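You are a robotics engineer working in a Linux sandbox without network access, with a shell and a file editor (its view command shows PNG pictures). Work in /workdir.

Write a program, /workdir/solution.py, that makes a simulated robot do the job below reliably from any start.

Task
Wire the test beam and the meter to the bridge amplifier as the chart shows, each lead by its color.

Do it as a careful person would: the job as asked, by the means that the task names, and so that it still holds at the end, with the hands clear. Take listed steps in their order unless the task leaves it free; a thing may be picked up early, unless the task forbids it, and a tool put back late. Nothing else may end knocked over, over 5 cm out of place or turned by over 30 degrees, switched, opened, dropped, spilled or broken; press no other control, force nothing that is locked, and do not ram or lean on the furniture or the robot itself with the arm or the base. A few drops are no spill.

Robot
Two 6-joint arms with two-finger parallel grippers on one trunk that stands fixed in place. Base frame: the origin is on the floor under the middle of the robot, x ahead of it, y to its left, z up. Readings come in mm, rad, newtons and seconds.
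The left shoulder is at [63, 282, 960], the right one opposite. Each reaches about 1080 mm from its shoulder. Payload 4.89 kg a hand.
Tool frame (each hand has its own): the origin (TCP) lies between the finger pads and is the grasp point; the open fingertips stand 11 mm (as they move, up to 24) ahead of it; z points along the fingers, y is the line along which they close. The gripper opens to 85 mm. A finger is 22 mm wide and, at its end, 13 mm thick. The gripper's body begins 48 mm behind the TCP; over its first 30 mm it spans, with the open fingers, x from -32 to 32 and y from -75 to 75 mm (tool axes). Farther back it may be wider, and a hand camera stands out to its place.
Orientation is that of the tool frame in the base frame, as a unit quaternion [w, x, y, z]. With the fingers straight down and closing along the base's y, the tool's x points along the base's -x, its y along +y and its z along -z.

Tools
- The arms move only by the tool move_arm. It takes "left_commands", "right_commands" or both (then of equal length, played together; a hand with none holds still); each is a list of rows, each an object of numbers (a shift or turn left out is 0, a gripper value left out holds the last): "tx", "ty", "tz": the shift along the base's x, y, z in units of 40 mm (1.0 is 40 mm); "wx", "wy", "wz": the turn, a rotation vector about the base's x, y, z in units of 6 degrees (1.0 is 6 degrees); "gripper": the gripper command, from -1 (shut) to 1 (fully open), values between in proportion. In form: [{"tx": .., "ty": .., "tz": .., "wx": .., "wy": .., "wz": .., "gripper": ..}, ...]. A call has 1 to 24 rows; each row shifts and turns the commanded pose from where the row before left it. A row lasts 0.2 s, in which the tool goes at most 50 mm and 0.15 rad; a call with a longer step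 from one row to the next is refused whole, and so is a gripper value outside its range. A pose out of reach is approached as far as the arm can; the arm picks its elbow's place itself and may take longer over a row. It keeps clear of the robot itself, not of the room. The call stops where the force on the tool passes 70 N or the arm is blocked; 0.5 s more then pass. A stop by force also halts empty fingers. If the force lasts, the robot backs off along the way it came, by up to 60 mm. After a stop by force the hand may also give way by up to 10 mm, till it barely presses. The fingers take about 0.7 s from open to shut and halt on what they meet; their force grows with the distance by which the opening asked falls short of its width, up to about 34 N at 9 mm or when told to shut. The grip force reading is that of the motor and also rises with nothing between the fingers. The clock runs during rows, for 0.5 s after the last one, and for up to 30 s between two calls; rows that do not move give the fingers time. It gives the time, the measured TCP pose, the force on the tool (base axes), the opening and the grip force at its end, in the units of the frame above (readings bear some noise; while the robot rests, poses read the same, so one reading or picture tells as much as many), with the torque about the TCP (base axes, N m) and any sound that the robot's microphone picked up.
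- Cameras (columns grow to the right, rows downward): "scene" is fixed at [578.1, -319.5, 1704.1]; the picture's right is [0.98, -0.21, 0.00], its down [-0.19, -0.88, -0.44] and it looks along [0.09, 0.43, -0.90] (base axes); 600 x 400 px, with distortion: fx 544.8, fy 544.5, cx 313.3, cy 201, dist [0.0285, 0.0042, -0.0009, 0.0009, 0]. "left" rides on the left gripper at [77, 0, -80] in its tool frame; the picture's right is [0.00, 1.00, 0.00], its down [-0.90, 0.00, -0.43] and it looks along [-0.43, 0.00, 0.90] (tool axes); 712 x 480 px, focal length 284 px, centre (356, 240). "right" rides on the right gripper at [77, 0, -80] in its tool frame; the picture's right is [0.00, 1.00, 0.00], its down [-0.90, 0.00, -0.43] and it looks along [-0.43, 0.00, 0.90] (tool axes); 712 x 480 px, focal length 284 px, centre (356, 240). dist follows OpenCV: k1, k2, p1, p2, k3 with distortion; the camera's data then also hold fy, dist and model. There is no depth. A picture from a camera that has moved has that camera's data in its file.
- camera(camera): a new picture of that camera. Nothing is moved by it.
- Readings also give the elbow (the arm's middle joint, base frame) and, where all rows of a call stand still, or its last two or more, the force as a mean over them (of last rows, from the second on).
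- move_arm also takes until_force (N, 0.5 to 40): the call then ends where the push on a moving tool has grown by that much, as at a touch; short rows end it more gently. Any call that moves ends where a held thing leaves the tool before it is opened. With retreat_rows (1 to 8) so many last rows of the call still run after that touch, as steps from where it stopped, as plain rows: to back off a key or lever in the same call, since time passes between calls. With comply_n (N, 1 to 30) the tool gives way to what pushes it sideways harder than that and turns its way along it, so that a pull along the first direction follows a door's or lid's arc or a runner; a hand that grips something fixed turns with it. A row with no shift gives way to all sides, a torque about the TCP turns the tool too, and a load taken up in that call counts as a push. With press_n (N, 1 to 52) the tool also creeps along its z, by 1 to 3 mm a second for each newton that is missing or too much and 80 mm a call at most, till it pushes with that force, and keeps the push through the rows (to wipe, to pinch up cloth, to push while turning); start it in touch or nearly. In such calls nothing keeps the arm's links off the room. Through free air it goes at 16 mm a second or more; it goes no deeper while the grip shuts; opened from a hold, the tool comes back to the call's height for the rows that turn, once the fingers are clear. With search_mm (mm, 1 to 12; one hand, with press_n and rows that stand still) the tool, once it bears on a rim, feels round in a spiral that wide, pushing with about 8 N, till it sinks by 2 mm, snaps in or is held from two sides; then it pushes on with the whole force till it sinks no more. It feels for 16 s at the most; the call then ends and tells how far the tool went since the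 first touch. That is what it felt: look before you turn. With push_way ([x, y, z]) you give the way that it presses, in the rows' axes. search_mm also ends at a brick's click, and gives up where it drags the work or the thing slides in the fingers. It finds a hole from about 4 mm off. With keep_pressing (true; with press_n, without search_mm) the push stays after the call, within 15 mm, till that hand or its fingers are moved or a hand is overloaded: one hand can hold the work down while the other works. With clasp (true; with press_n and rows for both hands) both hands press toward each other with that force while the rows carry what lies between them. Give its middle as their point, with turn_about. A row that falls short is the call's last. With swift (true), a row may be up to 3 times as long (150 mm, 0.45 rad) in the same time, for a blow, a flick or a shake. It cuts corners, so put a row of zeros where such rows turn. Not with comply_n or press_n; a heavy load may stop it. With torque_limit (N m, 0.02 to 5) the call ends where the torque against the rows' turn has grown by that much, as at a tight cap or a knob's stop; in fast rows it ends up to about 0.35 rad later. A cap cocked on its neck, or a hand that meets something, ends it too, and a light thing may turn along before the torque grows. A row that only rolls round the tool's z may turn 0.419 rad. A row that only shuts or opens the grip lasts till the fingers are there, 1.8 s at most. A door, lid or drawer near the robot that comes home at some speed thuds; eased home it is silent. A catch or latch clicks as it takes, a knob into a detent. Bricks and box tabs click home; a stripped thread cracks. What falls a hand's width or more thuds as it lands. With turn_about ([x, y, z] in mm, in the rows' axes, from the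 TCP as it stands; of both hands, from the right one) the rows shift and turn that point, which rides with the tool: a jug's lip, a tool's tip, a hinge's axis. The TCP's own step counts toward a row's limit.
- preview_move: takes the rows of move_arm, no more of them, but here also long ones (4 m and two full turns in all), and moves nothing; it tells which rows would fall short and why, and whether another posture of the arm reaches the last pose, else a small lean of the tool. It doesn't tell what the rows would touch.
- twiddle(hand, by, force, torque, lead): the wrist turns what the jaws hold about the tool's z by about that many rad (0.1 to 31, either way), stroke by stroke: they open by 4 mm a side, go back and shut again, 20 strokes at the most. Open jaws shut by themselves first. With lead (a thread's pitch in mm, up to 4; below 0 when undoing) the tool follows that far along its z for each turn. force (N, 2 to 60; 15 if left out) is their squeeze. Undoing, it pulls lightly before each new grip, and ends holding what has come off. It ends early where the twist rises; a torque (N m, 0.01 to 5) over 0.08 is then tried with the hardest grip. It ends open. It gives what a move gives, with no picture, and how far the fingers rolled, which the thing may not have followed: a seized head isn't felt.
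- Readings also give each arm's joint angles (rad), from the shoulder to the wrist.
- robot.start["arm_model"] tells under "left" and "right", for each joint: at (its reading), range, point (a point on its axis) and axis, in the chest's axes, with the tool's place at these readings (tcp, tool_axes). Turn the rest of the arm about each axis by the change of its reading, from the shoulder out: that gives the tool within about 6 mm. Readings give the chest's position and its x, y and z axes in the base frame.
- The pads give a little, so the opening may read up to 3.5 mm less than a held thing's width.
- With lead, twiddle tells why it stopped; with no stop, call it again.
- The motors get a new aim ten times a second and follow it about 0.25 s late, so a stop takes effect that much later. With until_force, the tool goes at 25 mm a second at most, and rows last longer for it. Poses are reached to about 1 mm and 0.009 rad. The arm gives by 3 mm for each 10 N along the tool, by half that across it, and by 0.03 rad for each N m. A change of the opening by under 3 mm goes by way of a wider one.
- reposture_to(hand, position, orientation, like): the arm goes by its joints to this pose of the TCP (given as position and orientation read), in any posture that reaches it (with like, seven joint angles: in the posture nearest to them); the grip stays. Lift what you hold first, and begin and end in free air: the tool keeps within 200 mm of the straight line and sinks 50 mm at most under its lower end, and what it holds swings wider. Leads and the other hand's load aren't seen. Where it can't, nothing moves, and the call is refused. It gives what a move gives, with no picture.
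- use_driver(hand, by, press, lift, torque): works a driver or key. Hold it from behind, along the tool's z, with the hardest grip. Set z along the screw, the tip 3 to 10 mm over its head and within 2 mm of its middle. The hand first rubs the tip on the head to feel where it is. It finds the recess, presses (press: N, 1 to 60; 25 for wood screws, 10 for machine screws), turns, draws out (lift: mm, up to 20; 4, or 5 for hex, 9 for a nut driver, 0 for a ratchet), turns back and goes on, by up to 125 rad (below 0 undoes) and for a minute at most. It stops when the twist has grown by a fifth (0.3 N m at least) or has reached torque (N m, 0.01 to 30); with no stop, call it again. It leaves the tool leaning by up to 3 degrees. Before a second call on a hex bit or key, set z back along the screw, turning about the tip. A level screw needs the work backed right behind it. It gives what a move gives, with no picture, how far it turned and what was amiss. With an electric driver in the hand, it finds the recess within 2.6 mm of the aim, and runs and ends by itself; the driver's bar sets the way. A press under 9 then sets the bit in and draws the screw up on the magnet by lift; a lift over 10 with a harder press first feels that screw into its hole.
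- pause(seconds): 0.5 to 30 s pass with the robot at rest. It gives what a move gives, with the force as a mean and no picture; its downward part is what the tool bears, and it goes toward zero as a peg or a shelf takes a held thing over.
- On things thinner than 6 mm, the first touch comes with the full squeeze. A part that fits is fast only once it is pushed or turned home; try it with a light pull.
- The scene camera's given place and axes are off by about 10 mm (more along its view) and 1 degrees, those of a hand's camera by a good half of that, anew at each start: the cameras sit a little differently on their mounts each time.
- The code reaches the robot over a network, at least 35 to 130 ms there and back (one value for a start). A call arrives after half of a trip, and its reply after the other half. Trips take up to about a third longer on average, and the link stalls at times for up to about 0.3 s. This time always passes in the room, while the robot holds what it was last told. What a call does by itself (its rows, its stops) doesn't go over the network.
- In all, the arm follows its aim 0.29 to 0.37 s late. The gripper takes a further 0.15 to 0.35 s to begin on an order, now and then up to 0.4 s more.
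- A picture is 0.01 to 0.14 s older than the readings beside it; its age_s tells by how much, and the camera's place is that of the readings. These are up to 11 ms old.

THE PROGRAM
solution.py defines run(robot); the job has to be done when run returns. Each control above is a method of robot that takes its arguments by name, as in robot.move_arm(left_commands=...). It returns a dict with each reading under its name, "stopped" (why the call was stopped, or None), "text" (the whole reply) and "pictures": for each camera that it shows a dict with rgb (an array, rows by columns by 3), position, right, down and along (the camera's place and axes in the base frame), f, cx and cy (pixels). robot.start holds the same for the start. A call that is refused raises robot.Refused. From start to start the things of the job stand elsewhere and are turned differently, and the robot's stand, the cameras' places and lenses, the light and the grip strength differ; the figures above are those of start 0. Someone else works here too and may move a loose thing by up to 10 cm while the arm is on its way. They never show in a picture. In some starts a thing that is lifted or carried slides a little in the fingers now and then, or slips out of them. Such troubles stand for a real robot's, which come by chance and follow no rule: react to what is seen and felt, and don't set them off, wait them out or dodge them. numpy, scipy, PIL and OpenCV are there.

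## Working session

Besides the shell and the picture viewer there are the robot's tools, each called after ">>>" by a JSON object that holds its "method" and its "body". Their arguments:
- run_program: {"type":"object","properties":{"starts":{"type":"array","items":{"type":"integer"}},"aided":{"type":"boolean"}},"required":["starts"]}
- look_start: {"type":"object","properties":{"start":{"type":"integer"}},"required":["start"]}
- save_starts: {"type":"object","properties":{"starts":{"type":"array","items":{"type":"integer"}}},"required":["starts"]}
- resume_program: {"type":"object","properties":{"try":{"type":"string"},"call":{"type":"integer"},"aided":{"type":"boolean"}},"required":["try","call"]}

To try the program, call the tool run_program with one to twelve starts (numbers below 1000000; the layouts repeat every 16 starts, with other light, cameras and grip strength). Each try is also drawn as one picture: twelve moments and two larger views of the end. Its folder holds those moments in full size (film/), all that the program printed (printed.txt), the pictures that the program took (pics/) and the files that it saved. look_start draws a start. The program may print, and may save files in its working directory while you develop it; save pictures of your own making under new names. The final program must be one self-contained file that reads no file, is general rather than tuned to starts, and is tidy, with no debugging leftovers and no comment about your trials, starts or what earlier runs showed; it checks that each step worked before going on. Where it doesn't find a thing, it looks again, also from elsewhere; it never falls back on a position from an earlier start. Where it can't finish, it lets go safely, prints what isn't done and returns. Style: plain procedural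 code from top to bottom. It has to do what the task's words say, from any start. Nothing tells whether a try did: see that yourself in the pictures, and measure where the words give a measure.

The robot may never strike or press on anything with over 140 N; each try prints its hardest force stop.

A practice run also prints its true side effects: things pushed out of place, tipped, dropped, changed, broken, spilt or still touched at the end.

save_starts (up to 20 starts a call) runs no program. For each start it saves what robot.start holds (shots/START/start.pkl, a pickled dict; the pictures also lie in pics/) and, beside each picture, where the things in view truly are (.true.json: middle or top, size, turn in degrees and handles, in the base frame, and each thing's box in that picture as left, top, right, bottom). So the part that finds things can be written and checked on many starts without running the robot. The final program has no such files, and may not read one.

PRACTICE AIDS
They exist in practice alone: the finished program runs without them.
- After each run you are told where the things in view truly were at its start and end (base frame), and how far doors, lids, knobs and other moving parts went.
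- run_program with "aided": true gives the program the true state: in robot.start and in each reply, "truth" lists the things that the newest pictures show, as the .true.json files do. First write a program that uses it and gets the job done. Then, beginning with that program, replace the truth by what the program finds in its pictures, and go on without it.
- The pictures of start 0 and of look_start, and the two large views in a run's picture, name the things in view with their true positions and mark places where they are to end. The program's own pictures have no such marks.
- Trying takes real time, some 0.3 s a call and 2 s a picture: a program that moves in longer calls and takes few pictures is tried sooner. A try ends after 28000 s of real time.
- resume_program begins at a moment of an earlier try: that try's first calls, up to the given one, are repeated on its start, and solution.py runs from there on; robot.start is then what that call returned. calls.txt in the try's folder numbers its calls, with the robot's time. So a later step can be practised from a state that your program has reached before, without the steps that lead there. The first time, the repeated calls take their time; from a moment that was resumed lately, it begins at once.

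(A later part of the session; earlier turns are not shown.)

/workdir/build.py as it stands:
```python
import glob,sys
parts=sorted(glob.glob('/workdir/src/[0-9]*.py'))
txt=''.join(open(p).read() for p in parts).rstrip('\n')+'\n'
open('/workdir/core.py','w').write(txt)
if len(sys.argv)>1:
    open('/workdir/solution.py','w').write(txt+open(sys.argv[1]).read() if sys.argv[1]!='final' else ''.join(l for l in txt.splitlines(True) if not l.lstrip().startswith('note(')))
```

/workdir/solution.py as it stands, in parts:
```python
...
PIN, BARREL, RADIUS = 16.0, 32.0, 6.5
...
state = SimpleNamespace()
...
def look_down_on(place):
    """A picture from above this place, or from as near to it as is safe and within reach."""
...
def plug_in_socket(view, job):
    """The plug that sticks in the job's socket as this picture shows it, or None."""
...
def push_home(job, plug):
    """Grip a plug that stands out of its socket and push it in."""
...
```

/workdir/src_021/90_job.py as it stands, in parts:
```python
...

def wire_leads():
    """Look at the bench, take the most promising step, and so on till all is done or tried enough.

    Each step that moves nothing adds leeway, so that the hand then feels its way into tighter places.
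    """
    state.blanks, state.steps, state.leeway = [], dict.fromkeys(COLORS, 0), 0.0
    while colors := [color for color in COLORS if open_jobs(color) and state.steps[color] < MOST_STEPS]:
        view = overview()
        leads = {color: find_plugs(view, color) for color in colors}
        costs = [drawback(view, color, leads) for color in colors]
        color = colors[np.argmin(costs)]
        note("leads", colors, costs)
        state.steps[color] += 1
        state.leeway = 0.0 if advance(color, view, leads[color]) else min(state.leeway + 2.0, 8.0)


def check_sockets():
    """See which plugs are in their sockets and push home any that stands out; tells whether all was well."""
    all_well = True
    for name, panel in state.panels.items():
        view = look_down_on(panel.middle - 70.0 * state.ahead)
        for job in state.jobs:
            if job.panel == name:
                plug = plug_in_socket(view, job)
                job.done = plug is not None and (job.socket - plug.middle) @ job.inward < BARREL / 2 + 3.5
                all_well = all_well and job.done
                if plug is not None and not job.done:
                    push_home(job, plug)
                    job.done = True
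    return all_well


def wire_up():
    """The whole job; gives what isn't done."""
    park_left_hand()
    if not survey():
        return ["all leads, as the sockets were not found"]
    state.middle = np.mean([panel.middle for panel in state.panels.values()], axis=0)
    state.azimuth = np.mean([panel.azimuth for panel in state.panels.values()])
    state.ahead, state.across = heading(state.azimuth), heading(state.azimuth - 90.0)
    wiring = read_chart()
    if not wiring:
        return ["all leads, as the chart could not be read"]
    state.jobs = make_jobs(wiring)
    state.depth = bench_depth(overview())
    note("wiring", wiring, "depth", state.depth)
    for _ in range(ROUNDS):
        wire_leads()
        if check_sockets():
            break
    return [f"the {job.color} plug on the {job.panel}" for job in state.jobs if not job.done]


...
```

```bash
cd /workdir && grep -v -e touch -e "in socket" -e " seen " -e pairs -e " leads " -e " home " runs/022_start46/log.txt | cut -c1-150
```

```text
c41 t55 v12 wiring {'red': [('beam', 1), ('amplifier', 0)], 'black': [('beam', 0), ('amplifier', 1)], 'green': [('beam', 3), ('amplifier', 2)], 'blue'
c44 t57 v13 lead black (([623.5 -101.2] 82.2 0.93) ([553.2 -89.0] 80.8 0.92))
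c47 t73 v14 grasp [623.3 -101.0 745.9] 79.6 0.92 (15 79.6) mess 200.0
c50 t77 v15 tug plans 902
c50 t77 v15 tug 14.0 [613.8 -185.1 741.5] 87.5 2 60.0 to [639.0 -135.0 745.9]
c59 t97 v15 tugged 15.0 [-0.04 0.05] 2.80
c66 t111 v16 lead black (([640.5 -136.0] 89.9 0.96) ([554.5 -92.2] 91.6 0.92))
c69 t128 v17 grasp [639.7 -136.1 745.9] 90.2 0.92 (15 90.2) mess 4.00
c84 t157 v18 FAULT drop black amplifier 0.63 [722.0 -49.4 830.0] 0.00
c84 t157 v18 outcome black amplifier False
c84 t157 v18 lay down [591.7 -45.0 745.9] False False
c89 t168 v19 lead black (([720.1 -38.7] 85.8 0.97) ([559.5 -89.3] 125.3 0.94))
c92 t184 v20 grasp [719.5 -38.1 745.9] 85.8 0.98 (15 85.8) mess 244.0
c95 t187 v21 tug plans 1523
c95 t187 v21 tug 25.0 [719.8 -137.6 741.4] 92.5 2 75.0 to [783.6 -135.0 745.9]
c105 t210 v21 tugged 15.0 [-0.24 0.21] 2.80
c112 t224 v22 lead black (([604.8 -152.4] 134.7 0.95) ([745.2 -143.8] 110.7 0.87))
c115 t241 v23 grasp [604.0 -152.1 745.9] 134.4 0.91 (15 134.4) mess 144.0
c118 t244 v24 tug plans 528
c118 t244 v24 tug 12.0 [641.5 -192.5 741.7] 123.1 2 30.0 to [572.2 -135.0 745.9]
c127 t264 v24 tugged 15.0 [0.47 -0.05] 3.10
c134 t278 v25 lead black (([566.5 -134.9] 97.8 0.95) ([740.6 -142.4] 65.6 0.92))
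c137 t292 v26 grasp [565.5 -134.7 745.9] 97.8 0.92 (15 97.8) mess 0.00
c158 t332 v27 snap 16.2 [2.60 -15.7 1.10]
c158 t332 v27 outcome black beam True
c165 t341 v28 lead black (([732.4 -137.4] 20.2 0.88))
c168 t358 v29 grasp [732.2 -137.5 745.9] 20.2 0.87 (15 20.2) mess 28.0
c189 t399 v30 snap 15.0 [0.30 -14.2 -0.30]
c189 t399 v30 outcome black amplifier True
c196 t408 v31 lead red (([676.5 -130.2] 85.8 0.93) ([765.0 -140.0] 70.9 0.92))
c199 t421 v32 grasp [675.9 -129.8 745.9] 85.8 0.94 (15 85.8) mess 100.0
c202 t424 v33 tug plans 672
c202 t424 v33 tug 9.00 [668.9 -189.2 741.6] 74.5 2 35.0 to [643.9 -120.0 745.9]
c211 t443 v33 tugged 15.0 [-0.04 0.05] 3.30
c218 t457 v34 lead red (([764.7 -140.1] 70.9 0.93) ([641.6 -119.3] 92.8 0.91))
c221 t470 v35 grasp [641.4 -119.0 745.9] 92.8 0.93 (15 92.8) mess 0.00
c242 t510 v36 snap 16.4 [0.70 -15.6 1.50]
c242 t510 v36 outcome red beam True
c249 t519 v37 lead red (([760.4 -132.2] 21.1 0.94))
c252 t532 v38 grasp [760.2 -132.2 745.9] 21.4 0.93 (15 21.4) mess 0.00
c267 t561 v39 FAULT drop red amplifier 0.52 [743.9 -62.1 829.4] 0.00
c267 t561 v39 outcome red amplifier False
c267 t561 v39 lay down [664.2 -120.0 745.9] False False
c272 t572 v40 lead red (([765.0 -71.3] 23.5 0.92))
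c275 t582 v41 grasp [765.2 -70.7 745.9] 23.4 0.92 (15 23.4) mess 32.0
c278 t591 v41 grip failed [0.24 0.16 7.64] (0.60 -1.30 -0.10)
c284 t604 v42 tug plans 9
c284 t604 v42 tug 92.0 [682.3 -115.7 741.4] 42.9 2 70.0 to [668.8 -45.0 745.9]
c293 t622 v42 tugged 15.0 [0.10 0.03] 1.10
c300 t637 v43 lead red (([732.4 -72.4] 41.6 0.92))
c303 t648 v44 grasp [732.8 -71.6 745.9] 42.2 0.95 (15 42.2) mess 324.0
c306 t650 v45 tug plans 149
c306 t650 v45 tug 106.0 [681.8 -111.7 741.5] 43.1 2 40.0 to [652.9 -120.0 745.9]
c315 t670 v45 tugged 15.0 [0.21 0.01] 0.70
c322 t685 v46 lead red (([667.5 -118.7] 56.8 0.91))
c325 t695 v47 grasp [667.2 -118.1 745.9] 56.8 0.93 (15 56.8) mess 0.00
c346 t734 v48 snap 15.5 [-1.00 -17.3 1.50]
c346 t734 v48 outcome red amplifier True
c353 t744 v49 lead blue (([682.3 -3.99] 58.3 0.90) ([746.1 -42.6] 46.3 0.88))
c356 t752 v50 tug plans 929
c356 t752 v50 tug 22.0 [608.3 -103.7 741.4] 72.5 2 100.0 to [745.9 -120.0 745.9]
c366 t777 v50 tugged 15.0 [-0.39 -0.36] 1.30
c373 t791 v51 lead blue (([752.9 -109.5] 110.7 0.93) ([725.3 -122.2] 106.9 0.92))
c376 t803 v52 grasp [725.0 -121.6 745.9] 107.4 0.94 (15 107.4) mess 0.00
c397 t844 v53 snap 16.6 [0.00 -14.6 0.80]
c397 t844 v53 outcome blue beam True
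c404 t853 v54 lead blue (([756.6 -89.1] 32.8 0.94))
c407 t864 v55 grasp [756.5 -88.6 745.9] 32.8 0.92 (15 32.8) mess 0.00
c421 t892 v56 FAULT drop blue amplifier 0.60 [805.3 -33.4 830.8] 0.10
c421 t892 v56 outcome blue amplifier False
c421 t892 v56 lay down [708.5 -135.0 745.9] False False
c426 t902 v57 lead blue (([795.4 -9.60] 41.6 0.93))
c429 t912 v58 grasp [797.4 -7.89 745.9] 39.3 0.77 None mess None
c432 t916 v59 tug plans 0
c435 t919 v60 grasp [795.8 -9.06 745.9] 39.8 0.83 None mess None
c438 t923 v61 lead blue (([797.0 -8.85] 38.1 0.96))
c441 t934 v62 grasp [797.5 -8.09 745.9] 39.3 0.78 None mess None
c444 t937 v63 tug plans 52
c444 t937 v63 tug 148.0 [768.4 -31.0 743.1] 36.1 2 10.0 to [764.1 -135.0 745.9]
c454 t962 v63 tugged 15.0 [-0.24 0.13] 2.40
c461 t976 v64 lead blue (([743.9 24.6] 96.6 0.84))
c464 t989 v65 grasp [746.3 23.7 745.9] 96.0 0.82 None mess None
c467 t993 v66 tug plans 0
c470 t997 v67 grasp [746.1 24.0 745.9] 97.2 0.79 None mess None
c473 t1001 v68 lead blue (([743.8 24.6] 91.6 0.76))
c476 t1014 v69 grasp [746.1 25.2 745.9] 97.8 0.78 None mess None
c479 t1018 v70 tug plans 0
c482 t1022 v71 grasp [746.0 25.4 745.9] 96.0 0.73 None mess None
c485 t1026 v72 lead blue (([743.6 25.4] 89.5 0.67))
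c488 t1038 v73 grasp [746.1 24.0 745.9] 96.0 0.79 None mess None
c491 t1042 v74 tug plans 0
c494 t1047 v75 grasp [746.3 23.8 745.9] 97.2 0.73 None mess None
c497 t1051 v76 lead blue (([743.6 25.4] 95.8 0.74))
c500 t1061 v77 grasp [745.8 24.5 745.9] 97.2 0.75 None mess None
c503 t1065 v78 tug plans 176
c503 t1065 v78 tug 311.0 [749.8 -25.1 741.8] 82.4 2 25.0 to [747.2 -120.0 745.9]
c513 t1084 v78 tugged 15.0 [-2.90 -147.5] 2.30
c520 t1099 v79 lead green (([824.2 -15.7] 87.9 0.91) ([894.2 -13.9] 91.6 0.90))
c523 t1108 v80 grasp [824.3 -15.2 745.9] 88.4 0.92 (15 88.4) mess 0.00
c543 t1148 v81 snap 16.1 [-2.00 -14.4 1.70]
c543 t1148 v81 outcome green beam True
c550 t1157 v82 lead green (([879.7 -12.6] 32.8 0.90))
c553 t1166 v83 grasp [880.1 -12.3 745.9] 32.8 0.91 (15 32.8) mess 4.00
c574 t1204 v84 snap 14.7 [1.70 -14.3 -0.50]
c574 t1204 v84 outcome green amplifier True
c581 t1213 v85 lead blue (([744.6 25.9] 82.5 0.67))
c584 t1221 v86 grasp [744.6 25.7 745.9] 92.8 0.70 None mess None
c587 t1224 v87 tug plans 0
c590 t1228 v88 grasp [745.4 25.0 745.9] 94.9 0.77 None mess None
c593 t1232 v89 lead yellow (([939.0 -1.13] 88.5 0.98))
c596 t1239 v90 grasp [938.4 -0.89 745.9] 88.4 0.96 (32 88.4) mess 0.00
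c604 t1256 v90 outcome yellow amplifier False
c606 t1264 v90 lay down [938.4 -134.9 745.9] True True
c615 t1284 v91 lead yellow (([936.4 -135.4] 124.4 0.97))
c618 t1291 v92 grasp [936.5 -135.7 745.9] 123.9 0.94 (15 93.9) mess 0.00
c626 t1308 v92 outcome yellow amplifier False
c627 t1310 v92 lay down [904.5 -134.9 745.9] True True
c636 t1330 v93 lead yellow (([901.3 -130.2] 121.2 0.96))
c639 t1337 v94 grasp [901.5 -130.3 745.9] 121.2 0.95 (15 121.2) mess 0.00
c660 t1376 v95 snap 16.7 [-1.00 -16.2 -0.30]
c660 t1376 v95 outcome yellow amplifier True
c667 t1385 v96 lead blue (([744.0 25.4] 90.7 0.70))
c670 t1391 v97 grasp [745.5 26.1 745.9] 94.8 0.69 None mess None
c673 t1394 v98 tug plans 0
c676 t1398 v99 grasp [745.4 24.9 745.9] 94.8 0.66 None mess None
c679 t1402 v100 lead blue (([744.5 19.4] 91.6 0.70))
c682 t1408 v101 grasp [745.3 25.3 745.9] 92.8 0.72 None mess None
c685 t1412 v102 tug plans 0
c688 t1416 v103 grasp [745.0 25.3 745.9] 93.0 0.70 None mess None
c692 t1426 v103 FAULT pull black beam 8.00 (1.60 4.30 1.00) 
c700 !! stop None [0.2, 0.4, -0.2] ['heard: pop']
c700 t1442 v103 FAULT pull green beam 30.0 (0.20 0.40 -0.20) heard: pop
c716 t1466 v104 miss 17.1 [-1.70 -20.3 1.20]
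c726 t1479 v106 lead green (([637.0 2.99] 132.0 0.78))
c729 t1486 v107 grasp [635.4 4.89 745.9] 130.9 0.91 (24 130.9) mess 0.00
c740 t1506 v108 outcome green beam False
c742 t1515 v108 lay down [731.4 -135.0 745.9] True True
c751 t1535 v109 lead green (([728.4 -137.4] 129.7 0.88))
c754 t1542 v110 grasp [728.3 -137.0 745.9] 129.7 0.91 (15 129.7) mess 28.0
c776 t1584 v111 snap 16.7 [-0.50 -17.3 0.10]
c776 t1584 v111 outcome green beam True
c783 t1593 v112 lead blue (([742.3 24.9] 91.6 0.87))
c786 t1598 v113 grasp [745.0 24.1 745.9] 95.2 0.71 None mess None
c789 t1602 v114 tug plans 0
c792 t1606 v115 grasp [744.0 25.1 745.9] 91.1 0.68 None mess None
c795 t1610 v116 lead blue (([743.6 25.6] 83.4 0.77))
c798 t1615 v117 grasp [744.6 24.2 745.9] 94.3 0.69 None mess None
c801 t1619 v118 tug plans 0
c804 t1623 v119 grasp [744.4 23.8 745.9] 93.4 0.69 None mess None
c807 t1627 v120 lead blue (([743.1 19.6] 94.9 0.80))
c810 t1633 v121 grasp [744.8 25.6 745.9] 94.3 0.70 None mess None
c813 t1636 v122 tug plans 0
c816 t1641 v123 grasp [744.2 25.2 745.9] 90.4 0.68 None mess None
c819 t1645 v124 lead blue (([743.3 25.4] 92.5 0.70))
c822 t1651 v125 grasp [744.7 25.2 745.9] 93.4 0.73 None mess None
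c825 t1654 v126 tug plans 116
c825 t1654 v126 tug 315.0 [748.8 -24.5 741.8] 81.7 2 25.0 to [677.8 -135.0 745.9]
c828 t1663 v126 grip failed [-0.47 -0.53 9.59] (0.70 0.70 1.50)
c834 t1675 v127 grasp [744.3 25.1 745.9] 92.2 0.70 None mess None
c837 t1680 v128 lead blue (([742.6 20.1] 98.4 0.75))
c840 t1685 v129 grasp [744.8 24.5 745.9] 93.4 0.75 (15 93.4) mess 484.0
c843 t1688 v130 tug plans 150
c843 t1688 v130 tug 366.0 [748.9 -23.6 742.0] 86.0 2 20.0 to [683.0 -135.0 745.9]
c847 t1699 v130 grip failed [0.58 0.55 6.19] (0.10 0.50 2.20)
c853 t1711 v131 grasp [744.9 23.8 745.9] 93.4 0.71 (15 93.4) mess 480.0
c856 t1718 v131 grip failed [-0.18 -0.45 43.8] (0.00 -0.90 1.30)
c862 t1728 v132 lead blue (([743.3 19.8] 94.3 0.65))
c865 t1735 v133 grasp [744.3 25.3 745.9] 91.7 0.71 (24 91.7) mess 556.0
c868 t1738 v134 tug plans 91
c868 t1738 v134 tug 380.0 [748.1 -9.44 743.1] 92.1 2 10.0 to [681.8 -135.0 745.9]
c871 t1746 v134 grip failed [0.35 -0.79 26.3] (-0.40 -2.20 -0.10)
c873 t1749 v134 caught (748.3 -11.2 799.1) (-0.20 -1.80 -1.10)
c879 t1762 v135 grasp [744.8 23.1 745.9] 95.8 0.72 (24 95.8) mess 560.0
c882 t1769 v135 grip failed [1.04 -0.81 43.4] (-0.20 0.00 1.20)
c891 t1785 v137 lead blue (([741.5 23.6] 102.8 0.61))
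c894 t1792 v138 grasp [745.0 23.4 745.9] 95.8 0.73 (15 95.8) mess 432.0
c897 t1796 v139 tug plans 51
c897 t1796 v139 tug 382.0 [745.5 -38.3 741.5] 62.3 2 40.0 to [648.8 -135.0 745.9]
c902 t1807 v139 grip failed [0.21 -0.13 4.89] (0.70 -1.20 3.10)
c908 t1820 v140 grasp [744.7 23.0 745.9] 95.9 0.69 (15 95.9) mess 428.0
c911 t1826 v140 grip failed [0.88 -0.63 39.9] (0.20 -0.70 1.60)
c935 t1878 v147 lead blue (([745.5 25.1] 97.2 0.49))
c938 t1884 v148 grasp [744.7 23.6 745.9] 95.8 0.76 (15 95.8) mess 600.0
c941 t1888 v149 tug plans 3
c941 t1888 v149 tug 335.0 [721.3 -76.4 741.4] 58.5 2 85.0 to [649.0 -45.0 745.9]
c948 t1902 v149 gap 0.10
c948 t1902 v149 grip failed [-0.24 0.22 2.49] (0.10 0.60 -0.70)
c954 t1914 v150 grasp [745.0 23.5 745.9] 95.8 0.75 (15 95.8) mess 588.0
c957 t1921 v150 grip failed [0.14 0.11 46.4] (-0.20 -0.30 2.10)
c981 t1973 v157 lead blue (([741.7 22.8] 102.8 0.39))
c984 t1980 v158 grasp [744.8 23.0 745.9] 96.3 0.68 (5 96.3) mess 384.0
c987 t1984 v159 tug plans 0
c990 t1988 v160 grasp [744.1 23.7 745.9] 92.3 0.60 (5 92.3) mess 396.0
c993 t1995 v160 grip failed [0.96 0.55 46.0] (-0.70 -0.10 1.70)
c1017 t2048 v167 lead blue (([741.5 22.9] 103.4 0.31))
c1020 t2055 v168 grasp [744.9 23.1 745.9] 95.8 0.69 (24 95.8) mess 472.0
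c1023 t2058 v169 tug plans 12
c1023 t2058 v169 tug 376.0 [729.0 -63.9 741.4] 57.0 2 70.0 to [712.9 -45.0 745.9]
c1030 t2073 v169 gap 0.00
c1030 t2073 v169 grip failed [-0.35 0.07 2.49] (-0.50 0.90 -0.10)
c1036 t2086 v170 grasp [745.3 15.8 745.9] 100.7 0.68 (5 100.7) mess 360.0
c1039 t2093 v170 grip failed [-0.58 0.75 41.1] (-0.40 -0.60 1.30)
c1063 t2145 v177 lead blue (([743.6 16.2] 96.0 0.27))
c1066 t2152 v178 grasp [744.7 15.3 745.9] 103.6 0.65 (32 103.6) mess 576.0
c1069 t2155 v179 tug plans 168
c1069 t2155 v179 tug 359.0 [747.0 -45.9 741.5] 62.1 2 45.0 to [760.4 -60.0 745.9]
c1076 t2170 v179 gap 0.00
c1076 t2170 v179 grip failed [-0.21 0.40 3.39] (-0.90 0.80 1.50)
c1082 t2182 v180 grasp [745.0 15.8 745.9] 102.4 0.65 (24 102.4) mess 524.0
c1085 t2189 v180 grip failed [-0.14 0.79 37.5] (-0.50 0.70 1.80)
c1109 t2242 v187 lead blue (([741.7 19.2] 106.6 0.23))
c1112 t2250 v188 grasp [745.1 15.8 745.9] 100.4 0.63 (32 100.4) mess 548.0
c1115 t2253 v189 tug plans 62
c1115 t2253 v189 tug 333.0 [741.3 -55.3 741.5] 59.0 2 55.0 to [728.4 -60.0 745.9]
c1122 t2268 v189 gap 0.10
c1122 t2268 v189 grip failed [-0.53 0.11 3.59] (-0.20 0.80 0.70)
c1128 t2281 v190 grasp [744.7 15.8 745.9] 102.4 0.67 (32 102.4) mess 564.0
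c1131 t2288 v190 grip failed [0.05 0.81 39.6] (0.20 -0.70 2.10)
c1143 t2307 v193 lead blue (([742.8 15.1] 102.4 0.78))
c1146 t2313 v194 grasp [744.9 18.7 745.9] 99.2 0.69 None mess None
c1149 t2317 v195 tug plans 0
c1152 t2322 v196 grasp [745.1 15.6 745.9] 102.4 0.66 None mess None
c1155 t2326 v197 lead blue (([743.9 13.2] 101.0 0.81))
c1158 t2333 v198 grasp [744.5 19.8 745.9] 99.2 0.70 None mess None
c1161 t2337 v199 tug plans 0
c1164 t2342 v200 grasp [745.3 15.3 745.9] 102.4 0.63 None mess None
c1167 t2347 v201 lead blue (([743.5 14.4] 101.3 0.83))
c1170 t2354 v202 grasp [744.8 19.1 745.9] 99.2 0.70 None mess None
c1173 t2358 v203 tug plans 164
c1173 t2358 v203 tug 248.0 [752.9 -32.3 741.7] 80.7 2 30.0 to [680.4 -135.0 745.9]
c1179 t2372 v203 gap 0.00
c1179 t2372 v203 grip failed [-0.21 -0.34 3.79] (0.50 0.20 0.00)
c1185 t2384 v204 grasp [741.9 12.9 745.9] 94.0 0.59 (5 64.0) mess 520.0
c1192 t2398 v204 gap 4.70
c1192 t2398 v204 grip failed [-2.16 1.64 -0.81] (-6.80 1.20 0.80)
c1194 t2402 v204 caught (741.9 -1.40 775.2) (-0.80 -1.00 -2.80)
c1200 t2416 v205 lead blue (([753.3 18.0] 69.4 0.57))
c1203 t2422 v206 grasp [753.3 25.4 745.9] 83.4 0.60 None mess None
c1206 t2426 v207 tug plans 423
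c1206 t2426 v207 tug 230.0 [743.9 -21.1 742.0] 76.3 2 20.0 to [668.0 -135.0 745.9]
c1215 t2453 v207 tugged 60.0 [-0.01 -0.24] 0.30
c1222 t2469 v208 lead blue (([746.8 18.8] 97.3 0.56))
c1225 t2476 v209 grasp [753.5 24.9 745.9] 85.8 0.64 None mess None
c1228 t2479 v210 tug plans 0
c1231 t2484 v211 grasp [749.0 25.8 745.9] 88.4 0.64 None mess None
c1234 t2488 v212 lead blue (([754.8 19.6] 74.6 0.60))
c1237 t2495 v213 grasp [753.5 25.5 745.9] 87.9 0.58 None mess None
c1240 t2500 v214 tug plans 0
c1243 t2504 v215 grasp [748.5 25.5 745.9] 87.5 0.66 None mess None
c1246 t2509 v216 lead blue (([755.0 29.0] 80.5 0.67))
c1249 t2516 v217 grasp [748.8 26.1 745.9] 86.4 0.57 None mess None
c1252 t2520 v218 tug plans 167
c1252 t2520 v218 tug 222.0 [748.8 -21.0 742.0] 80.1 2 20.0 to [673.6 -135.0 745.9]
c1258 t2533 v218 gap 0.10
c1258 t2533 v218 grip failed [-0.47 0.27 3.89] (-1.10 0.10 -0.50)
c1264 t2547 v219 grasp [755.6 24.8 745.9] 94.9 0.69 None mess None
c1267 t2552 v220 lead blue (([750.9 21.9] 103.1 0.66))
c1270 t2559 v221 grasp [755.8 25.0 745.9] 94.9 0.66 None mess None
c1273 t2563 v222 tug plans 476
c1273 t2563 v222 tug 101.0 [756.7 -16.0 742.4] 91.6 2 15.0 to [675.8 -135.0 745.9]
c1283 t2590 v222 tugged 60.0 [-0.43 -0.17] 2.70
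c1290 t2607 v223 lead blue (([660.0 -148.8] 138.4 0.93))
c1293 t2613 v224 grasp [659.7 -148.5 745.9] 138.2 0.93 (15 138.2) mess 0.00
c1317 t2660 v225 snap 16.5 [-2.80 -15.7 0.40]
c1317 t2660 v225 outcome blue amplifier True
```

View /workdir/runs/022_start55/film.png

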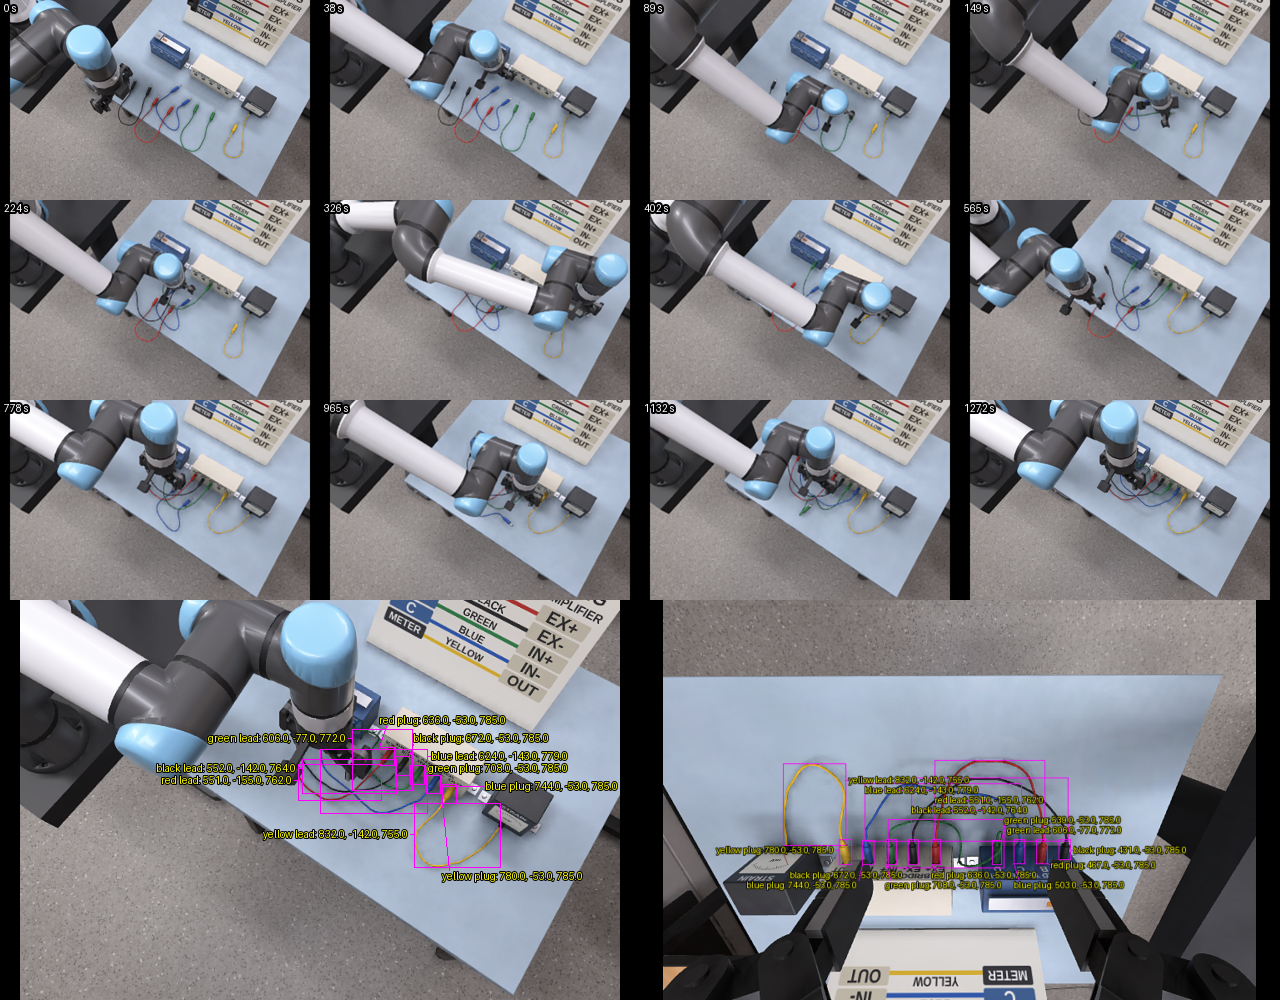

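```bash
cd /workdir && python3 - <<'EOF'
p='src/90_job.py'
s=open(p).read()
old=s[s.index('def check_sockets():'):s.index('def wire_up():')]
new='''def check_sockets():
    """Look at all sockets and push home any plug that stands out; gives the jobs that were not seen to be done."""
    amiss = []
    for name, panel in state.panels.items():
        view = look_down_on(panel.middle - 70.0 * state.ahead)
        for job in [job for job in state.jobs if job.panel == name]:
            plug = plug_in_socket(view, job)
            job.done = plug is not None
            if plug is None:
                amiss.append(job)
            elif (job.socket - plug.middle) @ job.inward > BARREL / 2 + 3.5:
                amiss.append(job)
                push_home(job, plug)
    return amiss


'''
s=s.replace(old,new)
s=s.replace('''        wire_leads()
        if check_sockets():
            break
    return [f"the {job.color} plug on the {job.panel}" for job in state.jobs if not job.done]
''','''        wire_leads()
        amiss = check_sockets()
        if not amiss:
            break
    return [f"the {job.color} plug on the {job.panel}" for job in amiss]
''')
open(p,'w').write(s)
EOF
python3 build.py final && python3 lint.py && awk 'length>120' solution.py | wc -l && grep -n -E 'note\(|pickle|open\(|truth|FAULT' solution.py; sed -n '/^def check_sockets/,$p' solution.py; wc -l solution.py; md5sum solution.py; cp -r src src_023; cp solution.py final_023.py
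```

```text
unused top: {'run'}
0
def check_sockets():
    """Look at all sockets and push home any plug that stands out; gives the jobs that were not seen to be done."""
    amiss = []
    for name, panel in state.panels.items():
        view = look_down_on(panel.middle - 70.0 * state.ahead)
        for job in [job for job in state.jobs if job.panel == name]:
            plug = plug_in_socket(view, job)
            job.done = plug is not None
            if plug is None:
                amiss.append(job)
            elif (job.socket - plug.middle) @ job.inward > BARREL / 2 + 3.5:
                amiss.append(job)
                push_home(job, plug)
    return amiss


def wire_up():
    """The whole job; gives what isn't done."""
    park_left_hand()
    if not survey():
        return ["all leads, as the sockets were not found"]
    state.middle = np.mean([panel.middle for panel in state.panels.values()], axis=0)
    state.azimuth = np.mean([panel.azimuth for panel in state.panels.values()])
    state.ahead, state.across = heading(state.azimuth), heading(state.azimuth - 90.0)
    wiring = read_chart()
    if not wiring:
        return ["all leads, as the chart could not be read"]
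    state.jobs = make_jobs(wiring)
    state.depth = bench_depth(overview())
    for _ in range(ROUNDS):
        wire_leads()
        amiss = check_sockets()
        if not amiss:
            break
    return [f"the {job.color} plug on the {job.panel}" for job in amiss]


def run(robot):
    state.robot, state.reply, state.table = robot, robot.start, BENCH_HEIGHT
    state.aim, state.aim_count = measured_pose(), 4
    try:
        left_over = wire_up()
    except robot.Refused as refusal:
        left_over = [f"the rest of the wiring, as a move was refused: {refusal}"]
        state.aim, state.aim_count = measured_pose(), 1
        set_down(state.table + FINGER_TIP)
    rise(230.0)
    print("Not done: " + "; ".join(left_over) + "." if left_over else "All leads are wired as the chart shows.")
1315 solution.py
7f77fc5268ee23b9aea0114723afda12  solution.py
```

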